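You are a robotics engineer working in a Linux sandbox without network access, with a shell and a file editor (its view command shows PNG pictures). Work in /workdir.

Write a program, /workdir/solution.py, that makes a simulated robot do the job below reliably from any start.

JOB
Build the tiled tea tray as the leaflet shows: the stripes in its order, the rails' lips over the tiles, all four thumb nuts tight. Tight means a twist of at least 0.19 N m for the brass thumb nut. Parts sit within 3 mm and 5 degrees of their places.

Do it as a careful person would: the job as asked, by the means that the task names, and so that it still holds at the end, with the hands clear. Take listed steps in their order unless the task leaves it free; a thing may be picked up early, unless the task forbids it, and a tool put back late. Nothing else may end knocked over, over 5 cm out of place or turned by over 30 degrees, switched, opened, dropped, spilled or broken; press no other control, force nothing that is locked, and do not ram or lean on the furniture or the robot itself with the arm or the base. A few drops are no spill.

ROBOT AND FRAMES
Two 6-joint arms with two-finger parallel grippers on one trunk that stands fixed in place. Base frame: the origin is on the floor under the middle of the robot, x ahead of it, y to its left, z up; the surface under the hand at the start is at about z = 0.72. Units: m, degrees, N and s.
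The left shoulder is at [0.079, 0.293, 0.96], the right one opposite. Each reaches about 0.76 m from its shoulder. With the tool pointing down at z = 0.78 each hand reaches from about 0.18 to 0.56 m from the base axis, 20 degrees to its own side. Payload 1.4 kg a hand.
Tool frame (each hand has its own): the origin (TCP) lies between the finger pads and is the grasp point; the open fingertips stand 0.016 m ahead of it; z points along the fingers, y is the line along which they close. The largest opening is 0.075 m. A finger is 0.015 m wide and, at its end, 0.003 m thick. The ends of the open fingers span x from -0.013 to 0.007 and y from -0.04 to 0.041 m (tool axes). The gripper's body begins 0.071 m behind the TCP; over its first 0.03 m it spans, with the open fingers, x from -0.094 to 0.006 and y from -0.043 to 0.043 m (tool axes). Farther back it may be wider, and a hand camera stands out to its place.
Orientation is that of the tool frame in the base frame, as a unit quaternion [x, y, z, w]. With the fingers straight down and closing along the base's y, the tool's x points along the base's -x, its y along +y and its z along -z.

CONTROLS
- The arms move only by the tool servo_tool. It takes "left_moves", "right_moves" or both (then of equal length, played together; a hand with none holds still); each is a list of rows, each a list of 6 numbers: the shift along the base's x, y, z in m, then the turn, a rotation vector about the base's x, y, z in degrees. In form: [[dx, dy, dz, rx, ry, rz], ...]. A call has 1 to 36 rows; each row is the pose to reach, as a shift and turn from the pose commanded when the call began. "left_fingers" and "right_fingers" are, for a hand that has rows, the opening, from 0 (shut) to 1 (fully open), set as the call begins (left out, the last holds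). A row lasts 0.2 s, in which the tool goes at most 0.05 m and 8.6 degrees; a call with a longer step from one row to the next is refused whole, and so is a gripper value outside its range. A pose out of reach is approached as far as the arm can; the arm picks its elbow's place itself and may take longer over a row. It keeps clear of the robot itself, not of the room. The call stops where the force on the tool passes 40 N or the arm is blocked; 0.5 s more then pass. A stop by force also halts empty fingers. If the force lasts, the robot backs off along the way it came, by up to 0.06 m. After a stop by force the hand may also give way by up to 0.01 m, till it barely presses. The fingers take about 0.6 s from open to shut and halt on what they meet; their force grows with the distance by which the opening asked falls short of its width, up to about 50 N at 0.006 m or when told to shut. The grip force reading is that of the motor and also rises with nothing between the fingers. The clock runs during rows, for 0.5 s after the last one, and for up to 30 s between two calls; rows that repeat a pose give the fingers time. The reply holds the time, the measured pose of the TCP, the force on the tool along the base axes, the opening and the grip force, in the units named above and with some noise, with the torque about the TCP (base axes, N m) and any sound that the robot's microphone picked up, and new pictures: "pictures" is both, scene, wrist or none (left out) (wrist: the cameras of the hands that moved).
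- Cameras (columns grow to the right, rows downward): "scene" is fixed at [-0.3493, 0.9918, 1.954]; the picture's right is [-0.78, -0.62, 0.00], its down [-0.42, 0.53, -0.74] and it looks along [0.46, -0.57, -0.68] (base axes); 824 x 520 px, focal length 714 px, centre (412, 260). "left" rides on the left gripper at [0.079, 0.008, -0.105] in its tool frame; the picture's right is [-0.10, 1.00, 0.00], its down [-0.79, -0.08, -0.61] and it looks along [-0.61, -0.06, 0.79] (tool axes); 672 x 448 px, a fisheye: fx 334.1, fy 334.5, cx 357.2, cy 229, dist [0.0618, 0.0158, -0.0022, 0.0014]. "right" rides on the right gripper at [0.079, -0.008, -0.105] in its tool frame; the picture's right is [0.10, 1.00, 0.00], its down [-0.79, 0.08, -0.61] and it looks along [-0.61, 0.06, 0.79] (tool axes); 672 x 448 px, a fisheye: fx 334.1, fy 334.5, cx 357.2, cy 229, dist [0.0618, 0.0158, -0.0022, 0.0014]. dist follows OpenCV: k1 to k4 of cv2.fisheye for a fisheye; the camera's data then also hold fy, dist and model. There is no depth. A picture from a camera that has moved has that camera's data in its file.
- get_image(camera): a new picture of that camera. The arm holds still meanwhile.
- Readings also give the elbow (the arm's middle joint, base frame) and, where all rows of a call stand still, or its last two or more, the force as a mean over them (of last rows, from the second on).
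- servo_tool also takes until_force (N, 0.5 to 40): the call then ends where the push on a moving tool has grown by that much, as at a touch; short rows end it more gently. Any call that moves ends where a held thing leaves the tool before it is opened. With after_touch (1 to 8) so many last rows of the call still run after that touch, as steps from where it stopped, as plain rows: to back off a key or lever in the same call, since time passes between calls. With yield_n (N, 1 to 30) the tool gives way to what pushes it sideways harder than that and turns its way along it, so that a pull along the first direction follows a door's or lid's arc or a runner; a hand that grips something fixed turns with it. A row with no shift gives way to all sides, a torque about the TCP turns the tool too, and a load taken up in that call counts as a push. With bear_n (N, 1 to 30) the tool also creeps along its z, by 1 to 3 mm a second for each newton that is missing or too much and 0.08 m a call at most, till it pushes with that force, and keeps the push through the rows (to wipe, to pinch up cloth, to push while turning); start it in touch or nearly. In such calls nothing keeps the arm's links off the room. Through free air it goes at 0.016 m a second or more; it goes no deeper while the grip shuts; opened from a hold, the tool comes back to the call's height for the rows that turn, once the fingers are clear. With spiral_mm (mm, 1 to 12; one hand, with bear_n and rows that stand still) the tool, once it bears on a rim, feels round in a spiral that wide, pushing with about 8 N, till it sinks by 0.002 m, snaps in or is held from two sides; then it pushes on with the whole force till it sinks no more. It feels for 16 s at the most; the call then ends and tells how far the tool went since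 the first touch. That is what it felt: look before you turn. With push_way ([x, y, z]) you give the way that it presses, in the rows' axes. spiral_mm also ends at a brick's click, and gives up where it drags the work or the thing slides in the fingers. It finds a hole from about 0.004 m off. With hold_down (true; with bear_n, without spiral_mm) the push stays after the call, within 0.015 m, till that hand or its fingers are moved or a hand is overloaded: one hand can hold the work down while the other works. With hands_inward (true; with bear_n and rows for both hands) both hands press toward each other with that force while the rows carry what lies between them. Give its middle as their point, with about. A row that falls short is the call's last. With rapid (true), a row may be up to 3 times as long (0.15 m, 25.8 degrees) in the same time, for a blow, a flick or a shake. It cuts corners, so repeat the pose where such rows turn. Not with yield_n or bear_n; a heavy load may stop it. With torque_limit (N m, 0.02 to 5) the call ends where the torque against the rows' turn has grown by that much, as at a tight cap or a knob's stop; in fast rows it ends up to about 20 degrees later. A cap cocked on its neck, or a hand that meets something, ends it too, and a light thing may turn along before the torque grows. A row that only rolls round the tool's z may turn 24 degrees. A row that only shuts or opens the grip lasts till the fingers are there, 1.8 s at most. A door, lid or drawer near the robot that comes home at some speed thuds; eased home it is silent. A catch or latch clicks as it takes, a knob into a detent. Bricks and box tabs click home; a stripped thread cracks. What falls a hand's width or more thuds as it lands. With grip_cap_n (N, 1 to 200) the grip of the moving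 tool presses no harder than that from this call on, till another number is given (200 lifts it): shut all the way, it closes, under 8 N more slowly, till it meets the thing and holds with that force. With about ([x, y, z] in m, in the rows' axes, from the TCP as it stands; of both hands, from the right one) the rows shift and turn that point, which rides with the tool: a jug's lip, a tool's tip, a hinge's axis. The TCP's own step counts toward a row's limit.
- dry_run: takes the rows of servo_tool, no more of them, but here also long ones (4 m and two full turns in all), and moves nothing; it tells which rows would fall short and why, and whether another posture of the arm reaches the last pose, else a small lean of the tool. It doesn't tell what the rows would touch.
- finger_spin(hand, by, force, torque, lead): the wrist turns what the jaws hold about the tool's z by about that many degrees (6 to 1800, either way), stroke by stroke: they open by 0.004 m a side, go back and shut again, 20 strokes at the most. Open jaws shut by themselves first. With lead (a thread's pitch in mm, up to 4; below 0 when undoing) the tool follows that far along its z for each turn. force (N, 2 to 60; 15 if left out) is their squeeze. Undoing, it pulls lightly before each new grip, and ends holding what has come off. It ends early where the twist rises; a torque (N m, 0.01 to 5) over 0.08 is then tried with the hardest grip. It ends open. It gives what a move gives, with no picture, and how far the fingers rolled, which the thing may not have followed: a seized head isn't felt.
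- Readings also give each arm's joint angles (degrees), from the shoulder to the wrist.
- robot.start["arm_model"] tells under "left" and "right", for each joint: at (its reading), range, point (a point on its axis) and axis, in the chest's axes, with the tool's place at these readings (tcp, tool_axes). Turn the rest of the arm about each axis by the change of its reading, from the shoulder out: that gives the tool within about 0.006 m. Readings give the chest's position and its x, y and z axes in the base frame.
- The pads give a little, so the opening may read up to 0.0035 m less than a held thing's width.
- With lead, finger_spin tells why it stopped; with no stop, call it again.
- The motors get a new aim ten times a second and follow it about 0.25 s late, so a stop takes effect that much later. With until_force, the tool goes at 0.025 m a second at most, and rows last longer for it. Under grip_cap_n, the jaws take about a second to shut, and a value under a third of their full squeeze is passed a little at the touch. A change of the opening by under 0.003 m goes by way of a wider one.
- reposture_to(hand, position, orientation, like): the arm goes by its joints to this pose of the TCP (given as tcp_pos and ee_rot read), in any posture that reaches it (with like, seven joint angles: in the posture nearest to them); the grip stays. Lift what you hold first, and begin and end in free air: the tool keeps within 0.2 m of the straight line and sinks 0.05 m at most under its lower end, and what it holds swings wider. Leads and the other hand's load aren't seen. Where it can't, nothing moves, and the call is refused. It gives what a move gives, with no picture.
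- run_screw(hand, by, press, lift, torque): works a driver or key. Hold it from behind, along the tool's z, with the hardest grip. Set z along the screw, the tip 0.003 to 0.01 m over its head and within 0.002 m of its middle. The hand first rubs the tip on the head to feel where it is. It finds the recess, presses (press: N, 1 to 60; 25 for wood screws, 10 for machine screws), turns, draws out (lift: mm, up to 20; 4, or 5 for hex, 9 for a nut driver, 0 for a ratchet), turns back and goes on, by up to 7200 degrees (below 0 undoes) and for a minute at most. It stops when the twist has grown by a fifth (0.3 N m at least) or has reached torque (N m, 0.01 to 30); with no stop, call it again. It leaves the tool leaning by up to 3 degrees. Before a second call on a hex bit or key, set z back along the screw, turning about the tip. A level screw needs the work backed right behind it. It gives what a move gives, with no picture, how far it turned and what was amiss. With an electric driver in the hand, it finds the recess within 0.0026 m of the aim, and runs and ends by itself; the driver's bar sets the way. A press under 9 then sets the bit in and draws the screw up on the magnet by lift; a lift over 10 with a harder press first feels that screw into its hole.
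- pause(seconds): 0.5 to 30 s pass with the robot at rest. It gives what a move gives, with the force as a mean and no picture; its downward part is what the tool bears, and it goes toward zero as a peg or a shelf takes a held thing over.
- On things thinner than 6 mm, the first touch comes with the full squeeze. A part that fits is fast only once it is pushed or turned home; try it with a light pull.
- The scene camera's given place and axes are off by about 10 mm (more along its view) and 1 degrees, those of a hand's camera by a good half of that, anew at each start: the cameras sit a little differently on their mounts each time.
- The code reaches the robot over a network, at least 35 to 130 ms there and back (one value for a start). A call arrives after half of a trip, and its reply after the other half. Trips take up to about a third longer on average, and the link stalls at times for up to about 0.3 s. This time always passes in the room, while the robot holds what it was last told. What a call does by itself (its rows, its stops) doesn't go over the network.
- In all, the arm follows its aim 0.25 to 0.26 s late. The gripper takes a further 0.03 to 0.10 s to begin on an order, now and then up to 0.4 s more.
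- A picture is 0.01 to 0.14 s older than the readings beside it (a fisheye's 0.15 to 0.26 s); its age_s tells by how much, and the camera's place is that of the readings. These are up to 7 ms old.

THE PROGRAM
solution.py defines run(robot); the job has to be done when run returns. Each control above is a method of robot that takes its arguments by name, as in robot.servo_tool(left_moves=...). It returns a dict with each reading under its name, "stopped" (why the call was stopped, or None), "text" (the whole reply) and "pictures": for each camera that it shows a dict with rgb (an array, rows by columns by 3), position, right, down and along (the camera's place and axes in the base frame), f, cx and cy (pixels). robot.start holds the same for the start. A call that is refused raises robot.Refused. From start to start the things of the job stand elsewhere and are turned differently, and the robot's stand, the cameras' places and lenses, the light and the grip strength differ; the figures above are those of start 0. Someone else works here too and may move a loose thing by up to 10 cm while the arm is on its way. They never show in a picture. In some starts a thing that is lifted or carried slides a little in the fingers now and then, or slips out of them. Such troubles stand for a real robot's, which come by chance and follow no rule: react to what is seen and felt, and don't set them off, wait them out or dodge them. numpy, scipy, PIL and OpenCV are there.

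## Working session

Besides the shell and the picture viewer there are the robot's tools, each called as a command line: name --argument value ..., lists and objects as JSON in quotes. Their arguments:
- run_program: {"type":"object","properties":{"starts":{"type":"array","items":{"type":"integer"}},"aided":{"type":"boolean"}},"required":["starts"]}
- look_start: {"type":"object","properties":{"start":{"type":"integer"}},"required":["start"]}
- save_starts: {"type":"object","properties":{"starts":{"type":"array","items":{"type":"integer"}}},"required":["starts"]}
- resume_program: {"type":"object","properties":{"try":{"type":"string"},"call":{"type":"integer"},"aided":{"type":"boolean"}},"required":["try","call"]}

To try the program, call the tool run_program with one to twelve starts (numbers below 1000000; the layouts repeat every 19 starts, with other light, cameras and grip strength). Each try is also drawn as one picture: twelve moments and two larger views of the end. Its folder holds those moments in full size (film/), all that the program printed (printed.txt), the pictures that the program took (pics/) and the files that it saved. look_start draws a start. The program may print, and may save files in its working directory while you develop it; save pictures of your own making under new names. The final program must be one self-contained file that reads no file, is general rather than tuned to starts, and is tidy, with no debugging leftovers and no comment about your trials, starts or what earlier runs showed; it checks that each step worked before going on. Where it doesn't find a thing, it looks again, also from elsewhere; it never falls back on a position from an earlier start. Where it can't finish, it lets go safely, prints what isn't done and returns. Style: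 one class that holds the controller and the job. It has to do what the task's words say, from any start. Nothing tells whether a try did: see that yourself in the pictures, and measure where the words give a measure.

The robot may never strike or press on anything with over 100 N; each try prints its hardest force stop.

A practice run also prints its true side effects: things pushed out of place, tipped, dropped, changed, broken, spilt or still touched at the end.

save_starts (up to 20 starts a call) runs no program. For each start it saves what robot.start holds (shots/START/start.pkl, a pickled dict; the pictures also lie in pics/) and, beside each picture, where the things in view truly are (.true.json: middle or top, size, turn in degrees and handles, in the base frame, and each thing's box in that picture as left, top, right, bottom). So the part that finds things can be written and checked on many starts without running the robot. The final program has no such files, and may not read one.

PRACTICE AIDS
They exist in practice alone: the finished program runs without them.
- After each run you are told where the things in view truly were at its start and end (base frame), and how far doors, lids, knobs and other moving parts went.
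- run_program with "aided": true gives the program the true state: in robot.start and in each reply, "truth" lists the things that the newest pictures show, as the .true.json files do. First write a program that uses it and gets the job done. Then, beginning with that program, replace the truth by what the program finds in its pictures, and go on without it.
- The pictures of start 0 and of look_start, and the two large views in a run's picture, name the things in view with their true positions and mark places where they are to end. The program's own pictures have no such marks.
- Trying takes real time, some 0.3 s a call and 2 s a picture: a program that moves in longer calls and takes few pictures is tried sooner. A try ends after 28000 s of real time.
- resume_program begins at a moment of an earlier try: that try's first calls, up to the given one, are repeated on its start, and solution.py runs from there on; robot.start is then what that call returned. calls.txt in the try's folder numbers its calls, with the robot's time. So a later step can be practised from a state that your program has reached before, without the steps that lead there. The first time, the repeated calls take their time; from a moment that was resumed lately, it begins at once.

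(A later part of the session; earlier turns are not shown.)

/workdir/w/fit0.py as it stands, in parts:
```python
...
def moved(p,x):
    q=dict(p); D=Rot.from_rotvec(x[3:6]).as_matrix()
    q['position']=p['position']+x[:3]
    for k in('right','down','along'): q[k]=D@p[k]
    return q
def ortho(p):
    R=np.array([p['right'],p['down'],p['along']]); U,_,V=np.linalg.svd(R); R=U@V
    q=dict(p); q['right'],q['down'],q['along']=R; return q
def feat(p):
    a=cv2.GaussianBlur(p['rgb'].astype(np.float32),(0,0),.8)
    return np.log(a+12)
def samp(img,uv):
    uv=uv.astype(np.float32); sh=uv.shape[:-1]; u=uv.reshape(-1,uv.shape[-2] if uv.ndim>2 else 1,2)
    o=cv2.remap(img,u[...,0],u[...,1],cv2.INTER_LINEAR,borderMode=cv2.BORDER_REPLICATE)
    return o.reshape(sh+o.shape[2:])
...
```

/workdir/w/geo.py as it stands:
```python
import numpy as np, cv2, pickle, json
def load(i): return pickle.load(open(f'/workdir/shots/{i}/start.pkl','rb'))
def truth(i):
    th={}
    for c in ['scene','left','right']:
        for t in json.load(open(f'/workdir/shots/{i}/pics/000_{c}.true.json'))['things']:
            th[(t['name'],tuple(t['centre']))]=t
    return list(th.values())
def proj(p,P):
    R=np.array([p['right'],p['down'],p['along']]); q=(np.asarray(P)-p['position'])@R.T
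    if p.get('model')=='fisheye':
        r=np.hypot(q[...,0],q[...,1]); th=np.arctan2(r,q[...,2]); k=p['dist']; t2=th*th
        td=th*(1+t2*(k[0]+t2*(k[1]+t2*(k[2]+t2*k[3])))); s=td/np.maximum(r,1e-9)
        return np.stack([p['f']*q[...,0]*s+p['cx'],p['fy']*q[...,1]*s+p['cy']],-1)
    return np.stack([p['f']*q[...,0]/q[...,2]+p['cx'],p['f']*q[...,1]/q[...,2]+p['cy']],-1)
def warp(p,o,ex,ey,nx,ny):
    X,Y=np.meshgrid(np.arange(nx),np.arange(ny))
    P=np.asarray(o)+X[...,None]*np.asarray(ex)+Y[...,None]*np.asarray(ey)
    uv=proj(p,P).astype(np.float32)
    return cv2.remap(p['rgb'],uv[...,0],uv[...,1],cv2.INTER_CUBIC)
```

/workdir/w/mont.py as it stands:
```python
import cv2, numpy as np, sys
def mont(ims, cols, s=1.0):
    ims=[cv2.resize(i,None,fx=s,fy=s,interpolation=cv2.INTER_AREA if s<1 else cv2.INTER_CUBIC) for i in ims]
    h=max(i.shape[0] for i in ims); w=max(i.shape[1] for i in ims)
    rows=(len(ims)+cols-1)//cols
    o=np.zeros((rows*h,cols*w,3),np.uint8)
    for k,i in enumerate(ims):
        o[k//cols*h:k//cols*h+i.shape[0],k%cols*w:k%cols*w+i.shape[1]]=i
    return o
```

View /workdir/w/a.png

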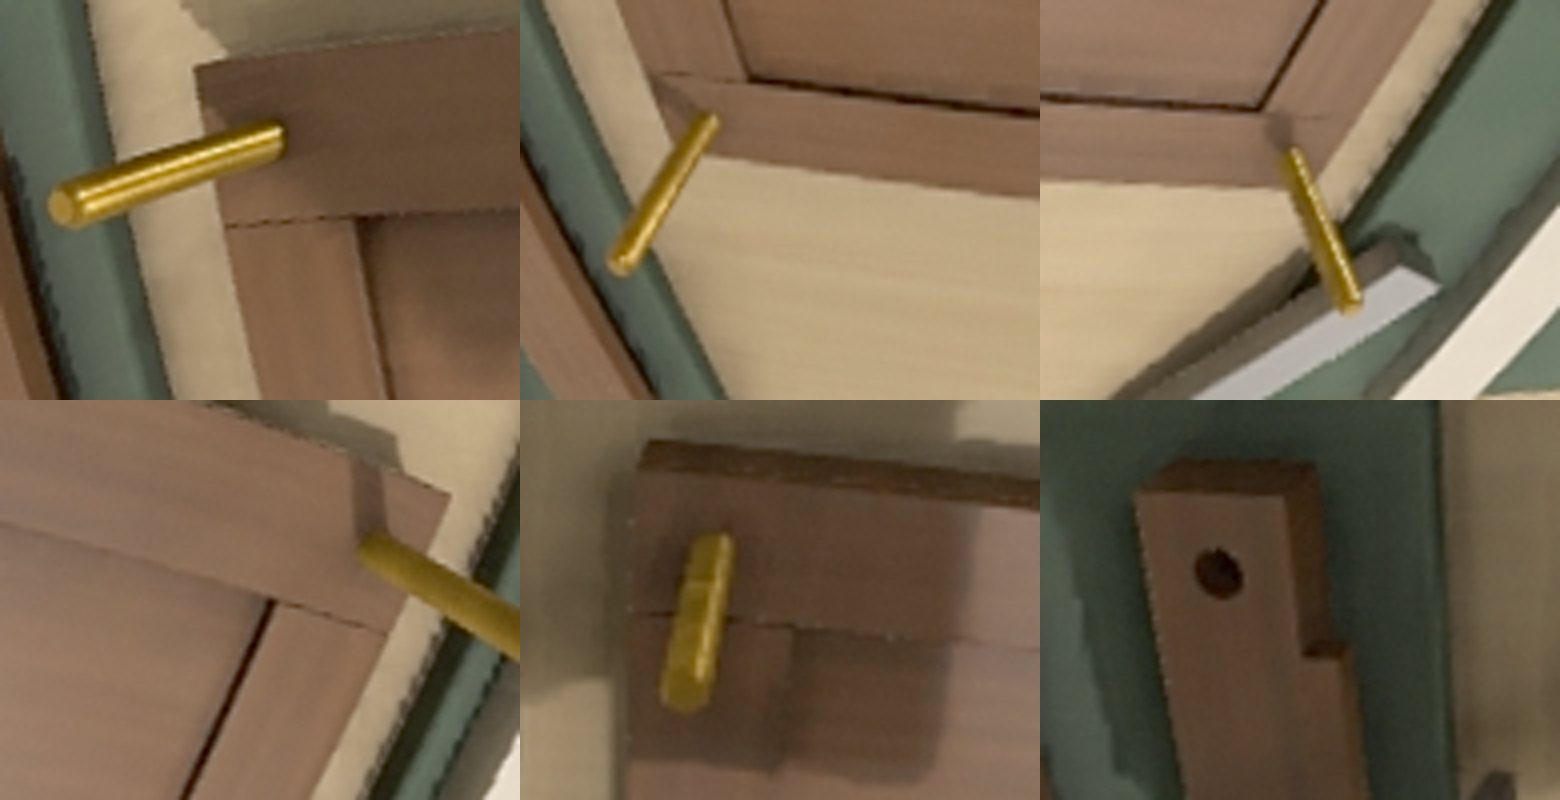

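View /workdir/w/b.png

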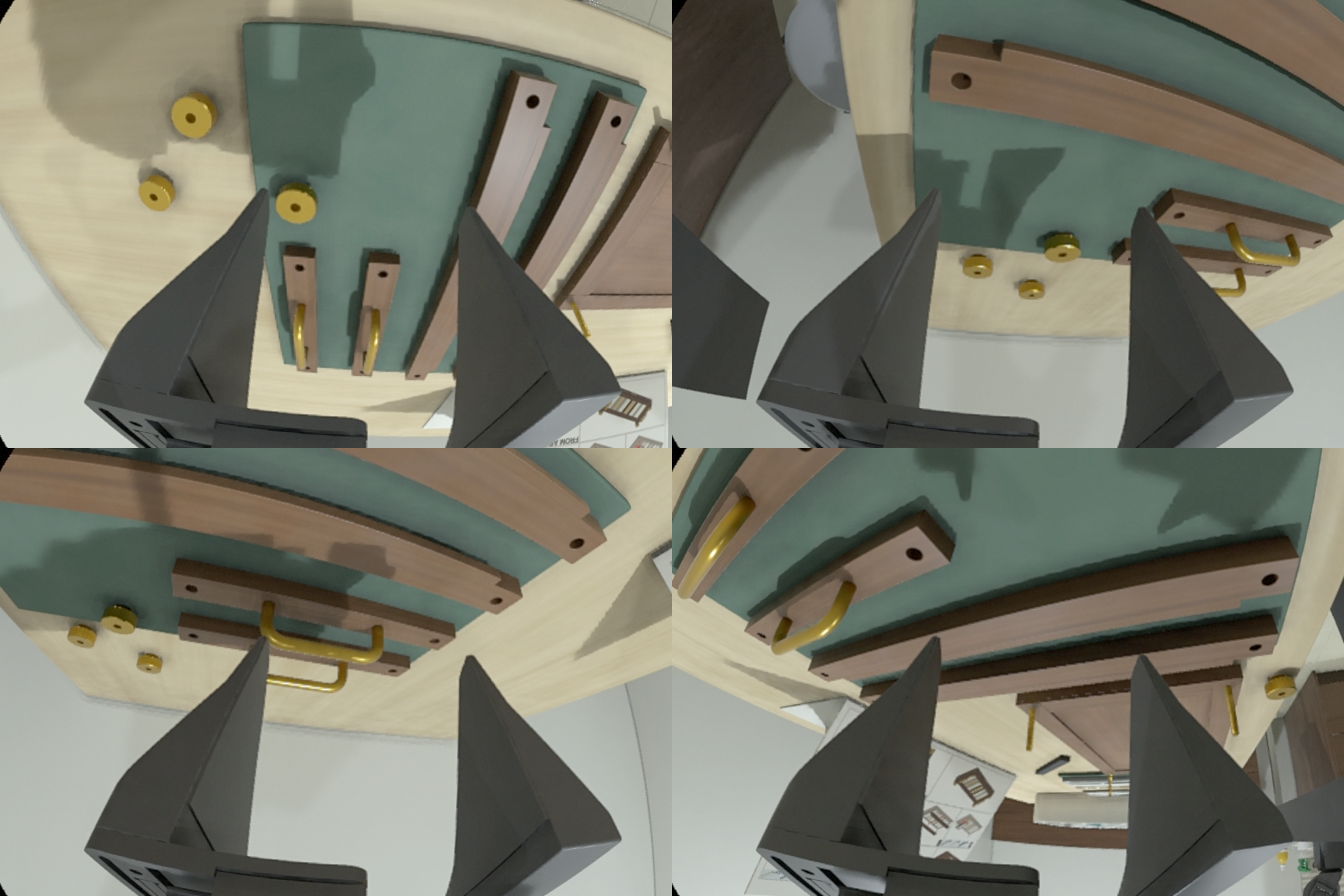

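```bash
cd /workdir; cat > w/ba.py <<'E'
import sys; sys.path.insert(0,'/workdir/w')
from fit0 import *
G0=dict(hf=.014,hb=.010,pu=.1415,pv=.071,su=.153,sv=.082,rs=.003,lu=.035,lv0=-.066,lv1=-.044)
def seg(a,b,step=.006,trim=.002):
    a=np.array(a,float);b=np.array(b,float);L=np.linalg.norm(b-a);n=max(2,int(L/step)); t=np.linspace(trim/L,1-trim/L,n)[:,None]
    return a+(b-a)*t,np.tile((b-a)/L,(n,1))
def board_edges(g,cam,ns=None):
    """cam in the board frame: u right, v away"""
    E=[];U,V=.165,.094
    def add(name,a,b,n,trim=.002):
        a=np.array(a,float);b=np.array(b,float);L=np.linalg.norm(b-a);t=np.linspace(trim/L,1-trim/L,n)[:,None]
        E.append((name,a+(b-a)*t,np.tile((b-a)/L,(n,1))))
    for s in(1,-1):
        add('ot',[-U,s*V,g['hf']],[U,s*V,g['hf']],50); add('ot',[s*U,-V,g['hf']],[s*U,V,g['hf']],30)
        if s*cam[1]>V+.03: add('ob',[-U,s*V,0],[U,s*V,0],50)
        if s*cam[0]>U+.03: add('ob',[s*U,-V,0],[s*U,V,0],30)
        # pocket
        if s*cam[1]<g['pv']-.06: add('pv',[-g['pu'],s*g['pv'],(g['hf']+g['hb'])/2],[g['pu'],s*g['pv'],(g['hf']+g['hb'])/2],0)
        add('seam',[s*g['pu'],g['pv'],g['hf']],[s*U,g['pv'],g['hf']],0)
        add('lab',[s*g['lu'],g['lv0'],g['hb']],[s*g['lu'],g['lv1'],g['hb']],8)
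        for t in(1,-1):
            c=np.array([s*g['su'],t*g['sv']]); d=c-cam[:2]; 
            if np.linalg.norm(d)<.05: continue
            n=np.array([-d[1],d[0]])/np.linalg.norm(d)
            for k in(1,-1): add('stud',[*(c+k*n*g['rs']),g['hf']+.003],[*(c+k*n*g['rs']),.050],8)
    for v in(g['lv0'],g['lv1']): add('lab',[-g['lu'],v,g['hb']],[g['lu'],v,g['hb']],20)
    return np.vstack([e[1] for e in E]),np.vstack([e[2] for e in E]),np.concatenate([[e[0]]*len(e[1]) for e in E])
def bframe(b):
    a=np.radians(b[2]); return np.array([[np.cos(a),-np.sin(a),0],[np.sin(a),np.cos(a),0],[0,0,1]]),np.array([b[0],b[1],.72])
def match(F,p,P,T,rng,dark):
    uv=proj(p,P); t=proj(p,P+T*1e-4)-uv; t/=np.linalg.norm(t,axis=1,keepdims=True); n=np.c_[-t[:,1],t[:,0]]
    s=np.arange(-rng-1,rng+1.01,.5)
    prof=sum(samp(F,uv[:,None]+n[:,None]*s[None,:,None]+t[:,None]*k) for k in(-1.5,0,1.5))/3
    g=np.linalg.norm(prof[:,2:]-prof[:,:-2],axis=2); s=s[1:-1]
    gw=g*np.exp(-.5*(s/rng)**2); k=np.clip(gw.argmax(1),1,len(s)-2); i=np.arange(len(P))
    a,b,c=g[i,k-1],g[i,k],g[i,k+1]; off=s[k]+.5*np.clip(.5*(a-c)/np.minimum(a-2*b+c,-1e-9),-1,1)
    ok=(b>.05)&(uv[:,0]>4)&(uv[:,0]<667)&(uv[:,1]>4)&(uv[:,1]<443)&(samp(dark,uv)[:,0]<.1 if False else samp(dark,uv[:,None])[:,0]<.1)
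    return uv+n*off[:,None],n,ok
def darkmask(p):
    a=cv2.GaussianBlur(p['rgb'].astype(np.float32),(0,0),1.5); m=((a[...,0]<1.22*a[...,1]+2)&(a[...,1]<1.1*a[...,0]+2)&(a.max(2)<70)).astype(np.uint8)
    m=cv2.morphologyEx(m,cv2.MORPH_OPEN,np.ones((5,5))); n,l=cv2.connectedComponents(m); keep=np.unique(l[-12,200:500]); m=np.isin(l,keep[keep>0])
    return cv2.dilate(m.astype(np.uint8),np.ones((11,11))).astype(np.float32)
def register(p,b,g):
    p=ortho(p); F=feat(p); dark=darkmask(p); Rb,tb=bframe(b)
    P,T,nm=board_edges(g,(p['position']-tb)@Rb); P=P@Rb.T+tb; T=T@Rb.T
    gx=cv2.Sobel(cv2.GaussianBlur(F,(0,0),1.5),-1,1,0); gy=cv2.Sobel(cv2.GaussianBlur(F,(0,0),1.5),-1,0,1)
    uv=proj(p,P); t=proj(p,P+T*1e-4)-uv; t/=np.linalg.norm(t,axis=1,keepdims=True); n=np.c_[-t[:,1],t[:,0]]
    rs=np.random.RandomState(0); best=[]
    def score(x):
        uv=proj(moved(p,x),P); ins=(uv[:,0]>0)&(uv[:,0]<671)&(uv[:,1]>0)&(uv[:,1]<447)&(samp(dark,uv[:,None])[:,0]<.1)
        v=np.linalg.norm(samp(gx,uv[:,None])[:,0]*n[:,:1]+samp(gy,uv[:,None])[:,0]*n[:,1:],axis=1)
        return (np.minimum(v,1.2)*ins).sum()
    sg=np.array([.006]*3+[.035]*3); X=rs.randn(1500,6)*sg
    for it in range(4):
        S=np.array([score(x) for x in X]); top=X[np.argsort(-S)[:12]]; X=np.vstack([top,top[rs.randint(12,size=400)]+rs.randn(400,6)*sg*.3*.6**it])
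    x=top[0]
    for rng in(6,4,3,2,2):
        m,n,ok=match(F,moved(p,x),P,T,rng,dark)
        x=least_squares(lambda x:np.r_[((proj(moved(p,x),P)-m)*n).sum(1)[ok],x/sg*.1],x,loss='cauchy',f_scale=rng/4).x
    r=((proj(moved(p,x),P)-m)*n).sum(1)[ok]
    return dict(p=p,F=F,dark=dark,x=x,b=b,rms=np.median(abs(r)),n=ok.sum())
if __name__=='__main__':
  V=[]
  for s,run in[(0,'003'),(0,'004'),(6,'004'),(7,'004'),(13,'004')]:
    bt=[t for t in truth(s) if 'board' in t['name']][0]; b=[*bt['centre'][:2],bt['yaw']]
    for r in pickle.load(open(f'runs/{run}_start{s}/log.pkl','rb')):
        if r['tag'][0]=='n' and run=='004' or (run=='003' and r['tag'] not in 'abcdeflmn'): continue
        h,p=list(r['pictures'].items())[0]; v=register(p,b,G0); v.update(s=s,h=h,tag=r['tag'],r={k:x for k,x in r.items() if k not in('pictures','truth')}); del v['F'],v['dark']; V.append(v)
  pickle.dump(V,open('w/V.pkl','wb'))
  print([round(v['rms'],2) for v in V])
E
time python3 w/ba.py
cat > w/ba2.py <<'E'
from ba import *
V=pickle.load(open('w/V.pkl','rb')); V=[v for v in V if v['rms']<.9 and v['n']>120]; print(len(V))
g=dict(G0); keys=list(g)
keys=[k for k in keys if k not in('pu','pv')]
for v in V: v['F']=feat(v['p']); v['dark']=darkmask(v['p'])
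for it in range(8):
    H=np.zeros((len(keys),)*2); B=np.zeros(len(keys)); back=[]; R={}
    for v in V:
        Rb,tb=bframe(v['b']); cam=(moved(v['p'],v['x'])['position']-tb)@Rb
        def W(g): P,T,nm=board_edges(g,cam); return P@Rb.T+tb,T@Rb.T,nm
        P,T,nm=W(g); m,n,ok=match(v['F'],moved(v['p'],v['x']),P,T,4 if it<4 else 2,v['dark'])
        f=lambda x,P:((proj(moved(v['p'],x),P)-m)*n).sum(1)[ok]
        r=f(v['x'],P); Jx=np.array([(f(v['x']+e*1e-5,P)-r)/1e-5 for e in np.eye(6)]).T
        Jg=[]
        for k in keys:
            P2=W({**g,k:g[k]+1e-7})[0]; Jg.append((f(v['x'],P2)-r)/1e-7)
        Jg=np.array(Jg).T; w=1/(1+(r/(1.5 if it<4 else .5))**2)
        A=Jx.T@(Jx*w[:,None])+np.eye(6)*10; C=Jx.T@(Jg*w[:,None]); bx=Jx.T@(r*w); Ai=np.linalg.inv(A)
        H+=Jg.T@(Jg*w[:,None])-C.T@Ai@C; B+=Jg.T@(r*w)-C.T@Ai@bx; back.append((Ai,C,bx)); v['rms']=np.median(abs(r))
        for k in set(nm): R.setdefault(k,[]).extend(r[nm[ok]==k])
    d=-np.linalg.solve(H,B)
    for v,(Ai,C,bx) in zip(V,back): v['x']=v['x']-Ai@(bx+C@d)
    for k,x in zip(keys,d): g[k]+=x
    print({k:round(float(x)*1000,2) for k,x in g.items()},{str(k):round(float(np.median(np.abs(x))),2) for k,x in R.items()})
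for v in V: del v['F'],v['dark']
pickle.dump((V,g),open('w/V2.pkl','wb'))
E
cd /workdir; time python3 w/ba2.py
```

```text
[np.float64(0.29), np.float64(0.39), np.float64(0.95), np.float64(0.33), np.float64(0.38), np.float64(0.41), np.float64(0.51), np.float64(0.28), np.float64(0.39), np.float64(0.33), np.float64(0.42), np.float64(0.37), np.float64(0.25), np.float64(0.31), np.float64(0.28), np.float64(0.28), np.float64(0.19), np.float64(0.23), np.float64(0.28), np.float64(0.38), np.float64(0.24), np.float64(0.34), np.float64(0.38), np.float64(0.38), np.float64(0.37), np.float64(0.28), np.float64(0.3), np.float64(0.35), np.float64(0.17), np.float64(0.28), np.float64(0.24), np.float64(0.43), np.float64(0.36), np.float64(0.31), np.float64(0.35), np.float64(0.22), np.float64(0.39), np.float64(0.25), np.float64(0.22), np.float64(0.32), np.float64(0.36), np.float64(0.47), np.float64(0.45), np.float64(0.33), np.float64(0.59), np.float64(0.14), np.float64(0.17), np.float64(0.26), np.float64(0.35), np.float64(1.05), np.float64(0.34), np.float64(0.64), np.float64(0.88), np.float64(0.37), np.float64(0.26), np.float64(0.28), np.float64(0.27), np.float64(0.46), np.float64(0.32), np.float64(0.24), np.float64(0.36), np.float64(0.41), np.float64(0.42), np.float64(0.65), np.float64(0.45), np.float64(0.76), np.float64(0.35), np.float64(0.43), np.float64(0.25), np.float64(0.24), np.float64(0.74), np.float64(0.46), np.float64(0.33), np.float64(0.61), np.float64(0.34), np.float64(0.51), np.float64(0.47), np.float64(0.28), np.float64(0.94), np.float64(0.56), np.float64(0.3), np.float64(0.26), np.float64(0.16), np.float64(0.29), np.float64(0.4), np.float64(0.23), np.float64(0.31), np.float64(0.3), np.float64(0.33), np.float64(0.37), np.float64(0.44), np.float64(0.43), np.float64(0.43), np.float64(0.4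), np.float64(0.75), np.float64(0.16), np.float64(0.46), np.float64(0.46), np.float64(0.17), np.float64(0.33), np.float64(0.35), np.float64(0.8), np.float64(0.81), np.float64(0.96), np.float64(0.35), np.float64(0.38), np.float64(0.22), np.float64(0.36), np.float64(0.23), np.float64(0.52), np.float64(0.75), np.float64(0.38), np.float64(0.84)]
105
{'hf': 13.41, 'hb': 10.02, 'pu': 141.5, 'pv': 71.0, 'su': 152.9, 'sv': 82.14, 'rs': 2.56, 'lu': 35.27, 'lv0': -64.94, 'lv1': -44.78} {'stud': 1.06, 'ot': 0.19, 'lab': 1.41, 'ob': 2.32}
{'hf': 12.86, 'hb': 9.75, 'pu': 141.5, 'pv': 71.0, 'su': 152.85, 'sv': 82.22, 'rs': 2.38, 'lu': 35.36, 'lv0': -64.36, 'lv1': -45.11} {'stud': 0.88, 'ot': 0.25, 'lab': 0.74, 'ob': 2.0}
{'hf': 12.25, 'hb': 9.24, 'pu': 141.5, 'pv': 71.0, 'su': 152.81, 'sv': 82.26, 'rs': 2.28, 'lu': 35.39, 'lv0': -64.2, 'lv1': -45.23} {'stud': 0.91, 'ot': 0.28, 'lab': 0.4, 'ob': 1.8}
{'hf': 11.78, 'hb': 8.8, 'pu': 141.5, 'pv': 71.0, 'su': 152.76, 'sv': 82.27, 'rs': 2.22, 'lu': 35.4, 'lv0': -64.16, 'lv1': -45.27} {'stud': 0.94, 'ot': 0.28, 'lab': 0.33, 'ob': 1.48}
{'hf': 11.31, 'hb': 8.43, 'pu': 141.5, 'pv': 71.0, 'su': 152.81, 'sv': 82.3, 'rs': 2.29, 'lu': 35.44, 'lv0': -64.21, 'lv1': -45.35} {'stud': 0.72, 'ot': 0.27, 'lab': 0.31, 'ob': 0.9}
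{'hf': 11.03, 'hb': 8.23, 'pu': 141.5, 'pv': 71.0, 'su': 152.84, 'sv': 82.32, 'rs': 2.34, 'lu': 35.44, 'lv0': -64.25, 'lv1': -45.42} {'stud': 0.66, 'ot': 0.23, 'lab': 0.25, 'ob': 0.61}
{'hf': 10.89, 'hb': 8.15, 'pu': 141.5, 'pv': 71.0, 'su': 152.87, 'sv': 82.33, 'rs': 2.38, 'lu': 35.44, 'lv0': -64.28, 'lv1': -45.45} {'stud': 0.61, 'ot': 0.21, 'lab': 0.23, 'ob': 0.51}
{'hf': 10.82, 'hb': 8.12, 'pu': 141.5, 'pv': 71.0, 'su': 152.89, 'sv': 82.35, 'rs': 2.41, 'lu': 35.44, 'lv0': -64.31, 'lv1': -45.48} {'stud': 0.59, 'ot': 0.2, 'lab': 0.21, 'ob': 0.46}
real	2m10.264s
user	2m8.751s
sys	0m1.496s

real	0m19.978s
user	0m18.805s
sys	0m1.343s
```

```bash
cd /workdir; cat > w/ba3.py <<'E'
from ba import *
V,g=pickle.load(open('w/V2.pkl','rb'))
np.set_printoptions(suppress=True,precision=1,linewidth=150)
# pocket profile: log intensity across the pocket edge at z=hf, per side, split by whether the wall faces the camera
import collections
acc=collections.defaultdict(list)
s=np.arange(-4,4.01,.25)*1e-3
for v in V:
    if v['rms']>.3: continue
    p=moved(v['p'],v['x']); Rb,tb=bframe(v['b']); cam=(p['position']-tb)@Rb; F=np.log(p['rgb'].astype(np.float32).sum(2)+20); dk=darkmask(p)
    for name,ax,c0,rg in(('u',0,.1415,.06),('v',1,.071,.13)):
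        for sg in(1,-1):
            for t in np.linspace(-rg,rg,14):
                P=np.zeros((len(s),3)); P[:,ax]=sg*(c0+s); P[:,1-ax]=t; P[:,2]=.011; uv=proj(p,P@Rb.T+tb)
                if uv.min()<5 or uv[:,0].max()>666 or uv[:,1].max()>442 or samp(dk,uv[None]).max()>0: continue
                if np.linalg.norm(uv[0]-uv[-1])<13: continue
                k=(sg*cam[ax]-c0)/cam[2]; pr=samp(F,uv[None])[0]
                acc[name,'wall' if k<-.15 else 'hid' if k>0 else 'mid'].append(pr-pr.mean())
print(s*1000)
for k,a in sorted(acc.items()): print(k,len(a),(np.mean(a,0)*100).round().astype(int))
for v in V:
    if v['s'] in(13,6) and 'left_tcp_pos' in v['r']:
        h=v['h']; r=v['r']; tcp=np.array(r[h+'_tcp_pos']); D=Rot.from_rotvec(v['x'][3:]).as_matrix(); e=v['p']['position']+v['x'][:3]+D@(tcp-v['p']['position'])-tcp
        print(v['s'],v['tag'].ljust(8),round(v['rms'],2),'tcp',e*1000,'rot',np.degrees(v['x'][3:]),np.array(r[h+'_joint angles'])[[0,1,3,4,5,6]],np.array(r[h+'_moment'])*10)
E
python3 w/ba3.py
```

```text
[-4.  -3.8 -3.5 -3.3 -3.  -2.8 -2.5 -2.3 -2.  -1.8 -1.5 -1.2 -1.  -0.8 -0.5 -0.2  0.   0.2  0.5  0.8  1.   1.2  1.5  1.8  2.   2.3  2.5  2.8  3.
  3.3  3.5  3.8  4. ]
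('u', 'hid') 131 [ -4  -5  -6  -7  -7  -8  -9  -9 -10 -10  -9  -7  -5  -2   1   4   5   5   5   5   5   5   5   5   5   5   5   6   6   6   6   7   7]
('u', 'mid') 4 [ -3  -5  -7  -8  -8  -9 -10 -11 -12 -12 -11 -10  -7  -2   3   6   7   6   6   5   4   4   4   4   5   6   7   8   8   8   8   8   9]
('u', 'wall') 10 [  15   14   12   12   11    7    0  -15  -39  -70  -96 -107  -85  -51  -21    2   17   24   27   27   27   26   26   25   25   25   24   24   23
   23   23   23   22]
('v', 'hid') 154 [  0  -1  -2  -3  -4  -5  -6  -7  -8  -9 -10 -11 -12 -13 -11  -8  -3   2   6   7   8   8   8   8   7   7   7   7   8   7   7   8   8]
('v', 'mid') 20 [ -3  -5  -6  -6  -7  -8 -10 -12 -14 -17 -19 -20 -20 -18 -13  -6   1   6  10  11  12  12  12  12  12  12  12  12  12  12  12  13  13]
('v', 'wall') 27 [  6   5   4   2   1  -1  -2  -4  -7 -11 -17 -27 -40 -50 -53 -42 -24  -7   4  13  17  19  20  20  19  19  19  19  19  19  19  19  19]
6 right0   0.14 tcp [  7.1   2.6 -17.3] rot [ 0.6 -2.9 -0.6] [32.5 27.9 83.9 68.1 89.9 32.4] [0.3 0.1 0. ]
6 right1   0.47 tcp [  7.8  -2.1 -12.7] rot [-0.1 -2.1 -1.2] [ 26.5  24.2 113.3  42.3  90.   26.5] [ 0.3 -0.1 -0.3]
6 right2   0.2 tcp [  7.4   2.6 -17.8] rot [ 0.7 -2.6 -0.7] [41.2 45.6 80.  54.  89.8 41.1] [0.3 0.2 0.2]
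6 right3   0.17 tcp [  9.9   3.2 -13.9] rot [ 1.1 -2.4 -0.8] [ 51.4  46.9  76.   47.5 101.4  50.2] [0.2 0.  0.2]
6 right4   0.16 tcp [ 10.9   2.8 -11.3] rot [ 1.3 -2.4 -0.9] [ 53.   19.  114.6  34.3 105.5  51.1] [0.1 0.1 0.7]
6 right5   0.35 tcp [ 6.2 -0.7  2. ] rot [ 0.  -6.  -0.7] [26.2 44.3 77.8 68.4 85.  26.1] [-0.2  0.   0.1]
6 right6   0.24 tcp [  6.3   8.4 -17.6] rot [ 0.9 -3.  -1. ] [ 33.4  35.2  90.9  54.1  89.7 -16.2] [ 0.1  0.6 -0.4]
6 right7   0.5 tcp [  2.8  13.6 -17.2] rot [-0.  -2.1 -0.7] [ 40.8  32.9  97.4  50.1  90.  -43.9] [-0.1 -0.1  0. ]
6 right8   0.23 tcp [ 4.3 14.8 -8.5] rot [ 0.9 -1.6 -0.8] [ 32.1  19.5 117.8  27.   70.6 -49.8] [-0.3  0.2 -0.1]
6 right9   0.48 tcp [10.9 10.5 -7.4] rot [ 0.4 -3.3 -1.5] [ 36.6   9.2 125.8  15.4  93.    5.6] [ 0.1 -0.3  0.4]
6 right10  0.13 tcp [  4.4  -2.3 -16.4] rot [ 0.2 -2.8 -0.6] [33.5 30.5 93.4 56.  90.3 68.4] [-0.2  0.2  0.4]
6 right11  0.1 tcp [  0.5  -5.7 -16.5] rot [ 0.1 -2.5 -0.9] [ 35.6  28.3  99.6  52.1  90.  105.4] [-0.2  0.3  0.2]
6 right12  0.13 tcp [  6.9   2.2 -17.4] rot [ 0.6 -2.9 -0.6] [32.4 28.1 83.2 68.6 90.1 32.5] [ 0.4  0.  -0.1]
6 left0    0.24 tcp [-10.   -7.3  -0.1] rot [-2.3 -3.8  4.3] [34.7 30.6 79.3 69.9 89.6 34.6] [-0.6  0.  -0.3]
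6 left2    0.2 tcp [-11.1  -8.1  -0.2] rot [-2.5 -3.2  4.4] [42.8 48.5 75.4 55.9 89.8 42.8] [0.  0.  0.1]
6 left3    0.82 tcp [-12.9  -6.9  -0.6] rot [-5.2 -2.3  2.3] [ 52.8  50.7  70.1  50.  101.6  51.5] [ 0.   0.2 -0.2]
6 left4    0.55 tcp [-9.2  2.8 -7.8] rot [-5.5 -4.   2.4] [ 54.5  22.1 110.6  35.3 105.8  52.8] [ 0.1  0.2 -0.5]
6 left5    0.21 tcp [-6.7 -4.6 -2.7] rot [-1.  -4.3  4.4] [28.3 46.9 73.8 69.8 84.5 27.8] [0.1 0.1 0.5]
6 left6    0.2 tcp [-9.4 -3.3 -1.1] rot [-2.7 -3.9  4.6] [ 35.7  37.8  86.7  55.7  89.8 -13.9] [-0.3 -0.2  0.3]
6 left7    0.44 tcp [-12.1  -6.5  -2.2] rot [-1.9 -4.5  5.3] [ 42.9  35.6  92.8  51.8  90.  -41.8] [-0.1 -0.3  0.4]
6 left8    0.31 tcp [-8.5 -0.6  3.5] rot [-2.8 -1.8  4. ] [ 34.7  21.6 114.6  27.6  71.1 -47.5] [0.5 0.4 0.2]
6 left9    0.57 tcp [-12.2  -7.7   5.8] rot [-3.4 -2.7  3.7] [ 39.4  11.4 122.9  15.9  94.6   7.9] [-0.6 -0.1 -0.1]
6 left10   0.12 tcp [-8.2 -9.   1.9] rot [-2.  -3.4  4.2] [35.7 32.7 89.7 57.7 90.1 70.5] [ 0.  -0.2 -0.5]
6 left11   0.28 tcp [ 5.5 -9.2  3.2] rot [-1.6  0.1  4.8] [ 38.   30.7  95.6  53.8  90.1 107.6] [ 0.1  0.5 -0.3]
6 left12   0.24 tcp [-10.5  -7.1  -0.7] rot [-2.3 -4.   4.3] [34.6 30.9 78.8 70.3 90.  34.6] [-0.3  0.4  0.1]
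13 right0   0.13 tcp [13.   1.2 -5.7] rot [-3.1  0.1  0.2] [25.9 50.1 46.2 83.3 90.  25.6] [ 0.4 -0.5  0.3]
13 right1   0.23 tcp [12.2  0.6 -5.6] rot [-3.   0.2  0.1] [20.6 39.8 88.1 52.4 89.9 20.9] [-0.3 -0.3 -0.2]
13 right2   0.75 tcp [17.  -0.2 -2.2] rot [ 2.  -0.7 -0. ] [34.  65.6 41.9 72.1 89.8 33.7] [ 0.3 -0.2 -0.1]
13 right3   0.52 tcp [12.7 -2.2 -8.3] rot [-2.5 -1.1  0.4] [ 43.3  62.6  47.3  59.3 100.1  42.2] [-0.1  0.1  0.5]
13 right4   0.12 tcp [13.1 -1.7 -4.4] rot [-3.3 -0.3 -0.3] [ 42.3  30.2  99.1  35.8 103.1  40.8] [-0.3  0.5 -0.3]
13 right5   0.48 tcp [ -2.8  -3.4 -15.2] rot [-4.1  1.1  0.1] [22.4 67.5 34.4 84.5 86.2 22. ] [ 1.2 -3.4  0. ]
13 right6   0.19 tcp [ 4.8  6.3 -5.6] rot [-2.4 -0.1  0. ] [ 27.8  51.2  62.8  64.7  89.3 -21.9] [ 0.3  0.4 -0.2]
13 right7   0.55 tcp [-1.3  1.4 -4. ] rot [ 1.1  0.2 -0.1] [ 33.2  46.2  74.1  58.9  88.7 -51.6] [0.2 0.1 0.1]
13 right8   0.14 tcp [-2.5  4.5 -3.1] rot [-1.9  0.9 -0.4] [ 25.2  33.7  95.9  36.2  67.1 -56.5] [-0.3  0.1 -0.2]
13 right9   0.25 tcp [ 8.   3.8 -4.3] rot [-2.4  0.2 -0.8] [ 29.3  22.2 109.5  16.7  89.3  -0.9] [0.1 0.5 0.7]
13 right10  0.29 tcp [11.5 17.3 13.4] rot [-6.3 -2.1 -1.8] [28.3 46.6 66.4 65.7 91.8 63.1] [0.  0.  0.2]
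13 right12  0.15 tcp [12.4  1.9 -5.5] rot [-3.1  0.1  0.3] [27.  46.6 52.9 78.7 90.7 27.2] [-0.1  0.1 -0.5]
13 left0    0.29 tcp [ -9.7  -2.5 -20.8] rot [3.6 8.4 2.9] [28.6 54.7 38.4 77.5 89.5 28.5] [ -6.9 -11.5  -0.3]
13 left1    0.44 tcp [8.5 3.1 8. ] rot [3.1 2.6 3.8] [23.7 42.1 83.5 54.6 90.  23.6] [0.2 0.7 0. ]
13 left5    0.58 tcp [-15.6  -8.5  -6.7] rot [3.4 4.6 3. ] [25.2 73.2 32.7 77.6 87.9 23.4] [ -6.7 -14.    0.2]
13 left6    0.33 tcp [ 1.  13.4 -3.7] rot [2.6 3.  3.4] [ 32.1  52.8  68.6  59.2  94.1 -19.1] [-0.1 -0.2  0.2]
13 left7    0.22 tcp [ 0.  17.3 -2. ] rot [3.7 4.4 3.4] [ 38.3  47.1  81.9  49.5  93.8 -48. ] [ 0.  -0.2  0.2]
13 left8    0.18 tcp [-9.   3.9  0.3] rot [3.  0.6 2.9] [ 30.5  33.9 104.8  24.2  73.7 -52.5] [ 0.5 -0.2  0.2]
13 left9    0.24 tcp [ 0.2 14.8 -9.7] rot [2.5 5.5 2.9] [ 34.3  26.3 111.1  14.7  96.    2.4] [0.3 0.2 0. ]
13 left10   1.0 tcp [-8.1 17.4  4.9] rot [ 0.6 -3.6  1.3] [30.6 51.6 65.9 66.5 90.4 63.7] [-0.1 -0.4 -0.2]
13 left11   0.35 tcp [-7.8 18.9  3. ] rot [ 1.9 -5.3  3.1] [31.2 48.3 74.8 61.  87.7 99.4] [ 0.2 -0.1  0.1]
13 left12   0.5 tcp [ -1.9  21.3 -16.7] rot [1.4 0.1 2.4] [30.4 49.8 55.9 77.6 92.3 29.3] [-0.1  0.   0.4]
```

```bash
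cd /workdir
python3 - <<'E'
import sys; sys.path.insert(0,'/workdir/w')
from geo import *; from mont import mont
ims=[];hs=[]
for i in range(19):
    d=load(i)
    print(i,[(c,round(p['f']),round(p['cx']),round(p['cy'])) for c,p in d['pictures'].items() if c!='scene'],end=' | ')
    for c in('left','right'):
        ims.append(d['pictures'][c]['rgb'][...,::-1])
cv2.imwrite('w/a.png',mont(ims,7,.35))
E
```

```text
0 [('right', 334, 357, 229), ('left', 334, 357, 229)] | 1 [('right', 334, 357, 229), ('left', 334, 357, 229)] | 2 [('right', 334, 357, 229), ('left', 334, 357, 229)] | 3 [('right', 334, 357, 229), ('left', 334, 357, 229)] | 4 [('right', 334, 357, 229), ('left', 334, 357, 229)] | 5 [('right', 334, 357, 229), ('left', 334, 357, 229)] | 6 [('right', 334, 357, 229), ('left', 334, 357, 229)] | 7 [('right', 334, 357, 229), ('left', 334, 357, 229)] | 8 [('right', 334, 357, 229), ('left', 334, 357, 229)] | 9 [('right', 334, 357, 229), ('left', 334, 357, 229)] | 10 [('right', 334, 357, 229), ('left', 334, 357, 229)] | 11 [('right', 334, 357, 229), ('left', 334, 357, 229)] | 12 [('right', 334, 357, 229), ('left', 334, 357, 229)] | 13 [('right', 334, 357, 229), ('left', 334, 357, 229)] | 14 [('right', 334, 357, 229), ('left', 334, 357, 229)] | 15 [('right', 334, 357, 229), ('left', 334, 357, 229)] | 16 [('right', 334, 357, 229), ('left', 334, 357, 229)] | 17 [('right', 334, 357, 229), ('left', 334, 357, 229)] | 18 [('right', 334, 357, 229), ('left', 334, 357, 229)] | 
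```

View /workdir/w/a.png

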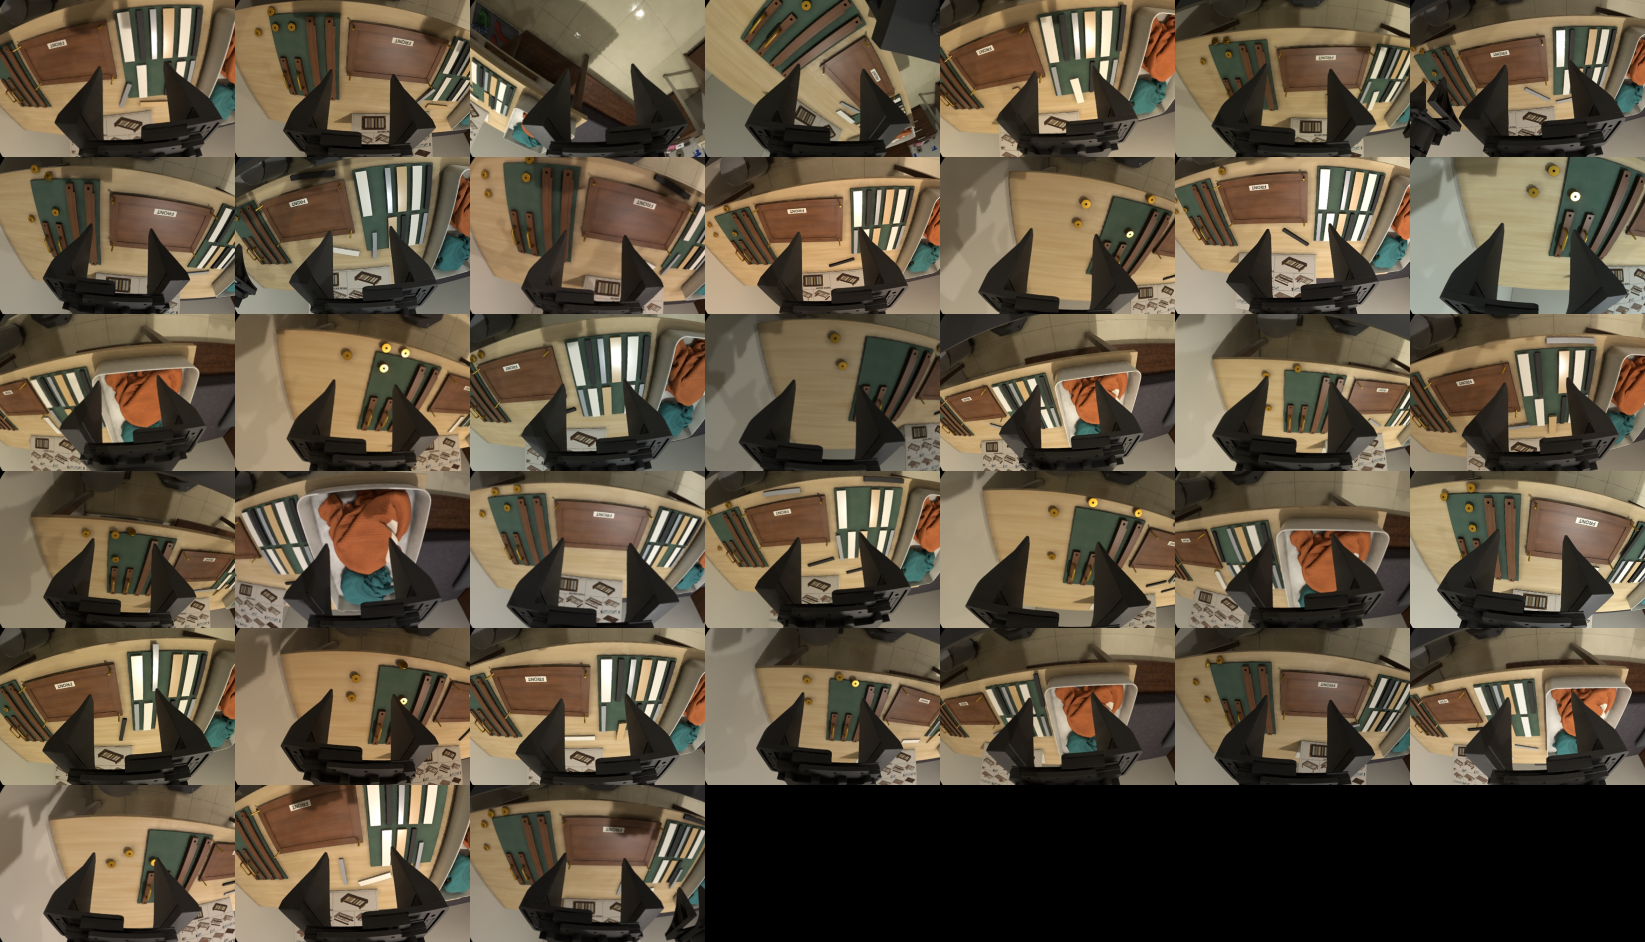

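```bash
cd /workdir; cat > w/kin.py <<'E'
from ba import *
IDX=[0,1,3,4,5,6]
class Kin:
    def __init__(s,m,chest=(0,0,.96)):
        s.at=np.radians(m['at'])[IDX]; s.pt=np.array(m['point'])[IDX]+chest; a=np.array(m['axis'])[IDX]; s.ax=a/np.linalg.norm(a,axis=1,keepdims=True)
        s.T0=np.eye(4); s.T0[:3,3]=np.array(m['tcp'])+chest; U,_,V=np.linalg.svd(np.array(m['tool_axes']).T); s.T0[:3,:3]=U@V
    def fk(s,q,full=False):
        T=np.eye(4); A=[];P=[]
        for a,p,d in zip(s.ax,s.pt,q-s.at):
            A.append(T[:3,:3]@a); P.append(T[:3,:3]@p+T[:3,3])
            R=cv2.Rodrigues(a*d)[0]; E=np.eye(4); E[:3,:3]=R; E[:3,3]=p-R@p; T=T@E
        return (T@s.T0,np.array(A),np.array(P)) if full else T@s.T0
    def grav(s,q):
        T,A,P=s.fk(q,True); ms=[(1.3,(P[1]+P[2])/2,1),(1.0,(P[2]+P[3])/2,2),(.4,P[4],3),(.7,T[:3,3]-T[:3,2]*.11,5),(.1,T[:3,3]+T[:3,:3]@[.07,0,-.11],5)]
        return np.array([sum(m*9.81*A[j]@np.cross(c-P[j],[0,0,-1]) for m,c,k in ms if k>=j) for j in range(6)])
def camT(p):
    T=np.eye(4); T[:3,:3]=np.array([p['right'],p['down'],p['along']]).T; T[:3,3]=p['position']; return T
def setcam(p,T):
    q=dict(p); q['right'],q['down'],q['along']=T[:3,:3].T; q['position']=T[:3,3]; return q
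def se3(x):
    T=np.eye(4); T[:3,:3]=cv2.Rodrigues(np.array(x[3:6],float))[0]; T[:3,3]=x[:3]; return T
E
cat > w/cal.py <<'E'
from kin import *
np.set_printoptions(suppress=True,precision=2,linewidth=170)
V=[v for v in pickle.load(open('w/V.pkl','rb')) if 'left_tcp_pos' in v['r']]
g=dict(G0,hf=.011,hb=.008,sv=.0825,rs=.0025,lv0=-.065,lv1=-.045)
def model(v,K,th,sag):
    q=np.radians(v['r'][v['h']+'_joint angles'])[IDX]
    if 'tau' not in v: v['tau']=K.grav(q); v['F0']=np.linalg.inv(K.fk(q))
    d=th[:6]+(th[12:18]*v['tau'] if sag else 0)
    return K.fk(q+d)@v['F0']@camT(v['p'])@se3(th[6:12])
out={}
for s in(0,6,7,13):
  for h in('right','left'):
    K=Kin(load(s)['arm_model'][h]); W=[v for v in V if v['s']==s and v['h']==h and np.linalg.norm(v['r'][h+'_moment'])<.3]
    sg=np.r_[[.04]*6,.008,.008,.015,[.012]*3,[.004]*6]
    for v in W: v['F']=feat(v['p']); v['dark']=darkmask(v['p']); v['T']=camT(moved(v['p'],v['x']))
    def dif(A,B): return np.r_[(A[:3,3]-B[:3,3])/.001,cv2.Rodrigues(A[:3,:3]@B[:3,:3].T)[0].ravel()/.005]
    th=np.zeros(18)
    for it in range(3):
      for fs in((6,2,1) if it==0 else (1,)):
        th=least_squares(lambda t:np.concatenate([dif(model(v,K,t,0),v['T']) for v in W]+[t/sg*.5]),th,loss='cauchy',f_scale=fs,x_scale=sg).x
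      for v in W:
        p=setcam(v['p'],model(v,K,th,0)); Rb,tb=bframe(v['b']); P,T,nm=board_edges(g,(p['position']-tb)@Rb); P=P@Rb.T+tb; T=T@Rb.T; x=np.zeros(6)
        for rng in(4,3,2):
            m,n,ok=match(v['F'],moved(p,x),P,T,rng,v['dark']); x=least_squares(lambda x:np.r_[((proj(moved(p,x),P)-m)*n).sum(1)[ok],x/np.r_[[.002]*3,[.01]*3]*.5],x,loss='cauchy',f_scale=rng/4,x_scale=.01).x
        v['T']=camT(moved(p,x)); v['rms']=np.median(abs(((proj(moved(p,x),P)-m)*n).sum(1)[ok])); v['obs']=(P[ok],m[ok],n[ok])
    print(s,h,'joint',np.degrees(th[:6]),'mount',th[6:9]*1000,np.degrees(th[9:12]))
    E=np.array([dif(v['T'],model(v,K,th,0)) for v in W])*[1,1,1,.286,.286,.286]
    print('   rms resid mm/deg',E.std(0),'px',np.array([v['rms'] for v in W]))
    th2=least_squares(lambda t:np.concatenate([dif(model(v,K,t,1),v['T']) for v in W]+[t/sg*.5]),th,loss='cauchy',f_scale=1,x_scale=sg).x
    E=np.array([dif(v['T'],model(v,K,th2,1)) for v in W])*[1,1,1,.286,.286,.286]
    print('   with sag',E.std(0),np.degrees(th2[:6]),np.degrees(th2[12:]))
    out[s,h]=th
    for v in W: del v['F'],v['dark']
pickle.dump((V,out),open('w/V3.pkl','wb'))
E
time python3 w/cal.py
```

```text
0 right joint [ 0.53  0.55 -0.33  0.26  1.49  0.23] mount [-2.97 -5.76 -4.09] [-0.36  0.15  0.23]
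   rms resid mm/deg [0.99 0.83 0.63 0.21 0.24 0.18] px [0.31 0.37 0.35 0.29 0.2  0.3  0.29 0.18 0.25 0.34 0.3  0.2  0.34]
   with sag [0.9  0.88 0.62 0.18 0.23 0.18] [ 0.5   0.46 -1.32  0.39  1.49  0.2 ] [0.   0.   0.24 0.26 0.   0.  ]
0 left joint [-0.52  0.02  0.62 -0.43 -1.55 -1.45] mount [-8.29  3.86  4.59] [-0.33  0.04  0.37]
   rms resid mm/deg [1.07 0.84 0.71 0.16 0.36 0.18] px [0.24 0.3  0.26 0.26 0.2  0.34 0.14 0.3  0.13 0.27 0.25 0.15 0.25]
   with sag [1.08 0.83 0.58 0.13 0.28 0.18] [-0.56 -0.43  0.64 -0.13 -1.5  -1.47] [-0.    0.03 -0.04  0.71 -0.1  -0.  ]
6 right joint [ 0.67 -0.95  1.82 -2.83  0.85  1.26] mount [-2.98 -6.07 14.79] [-0.73 -0.11  0.1 ]
   rms resid mm/deg [1.52 2.59 1.47 0.49 0.43 0.26] px [0.29 0.4  0.26 0.21 0.22 0.3  0.28 0.48 0.24 0.44 0.23 0.15 0.28]
   with sag [1.44 2.77 1.08 0.46 0.44 0.25] [ 0.63 -2.35  1.34 -2.41  0.94  1.24] [-0.    0.13  0.1   1.01  0.02  0.  ]
6 left joint [ 1.13 -3.77  5.49 -5.81  0.01  5.29] mount [ 1.1  -4.2  -3.51] [-0.52  0.52  0.08]
   rms resid mm/deg [4.01 3.27 4.61 0.56 1.37 0.24] px [0.35 0.27 0.82 0.4  0.27 0.35 0.19 0.21 0.25 0.46 0.24 0.29 0.27]
   with sag [4.16 3.15 3.18 0.6  1.48 0.23] [ 1.05 -6.8   5.32 -5.13  0.1   5.17] [-0.    0.32 -0.03  0.92  0.09  0.  ]
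7 right joint [-0.25  3.99 -4.18  2.61 -0.1  -4.96] mount [ -7.11   2.76 -14.12] [-0.21  0.3   0.08]
   rms resid mm/deg [2.43 6.7  3.79 1.2  0.77 0.22] px [0.5  0.3  0.6  0.62 0.28 0.38 0.26 0.18 0.34 0.27 0.23 0.36]
   with sag [2.97 6.79 3.54 1.2  0.77 0.22] [-0.39  4.29 -1.95  2.37 -0.15 -5.16] [ 0.   -0.1  -0.23  0.06 -1.56 -0.  ]
7 left joint [ 0.69 -0.92  1.42 -2.01  0.72  0.72] mount [ -3.53   3.27 -10.57] [-0.36  0.01  0.02]
   rms resid mm/deg [1.75 2.04 1.66 0.32 0.7  0.22] px [0.23 0.28 0.32 0.41 0.29 0.44 0.29 0.23 0.13 0.25 0.19 0.23 0.28]
   with sag [1.78 2.   1.03 0.34 0.73 0.22] [ 0.6  -2.55  0.81 -1.82  0.72  0.62] [0.   0.16 0.13 0.26 0.05 0.  ]
13 right joint [-0.1   0.84 -0.34  1.69  1.87 -0.13] mount [ 8.6   9.81 11.07] [-1.01 -0.49 -0.51]
   rms resid mm/deg [4.27 2.19 1.64 0.19 1.08 0.21] px [0.25 0.31 0.27 0.17 0.54 0.19 0.32 0.11 0.24 0.18 0.18 0.27]
   with sag [4.26 1.85 1.82 0.17 1.09 0.21] [-0.22  0.16 -1.37  1.68  1.98 -0.25] [ 0.    0.08  0.23  0.1  -0.01  0.  ]
13 left joint [-0.4  -0.38 -0.4   3.79  1.19  1.66] mount [11.61  7.48  2.53] [ 1.3  -0.52 -1.23]
   rms resid mm/deg [5.3  4.58 3.4  0.79 1.16 0.5 ] px [0.27 0.77 0.66 0.36 0.35 0.17 0.36 0.11 0.14 0.28]
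   with sag [5.6  4.25 3.52 0.7  1.24 0.5 ] [-0.8   1.2  -0.88  4.03  0.84  1.61] [ 0.   -0.16 -0.02  0.    0.31 -0.01]
real	1m22.819s
user	1m21.666s
sys	0m0.811s
```

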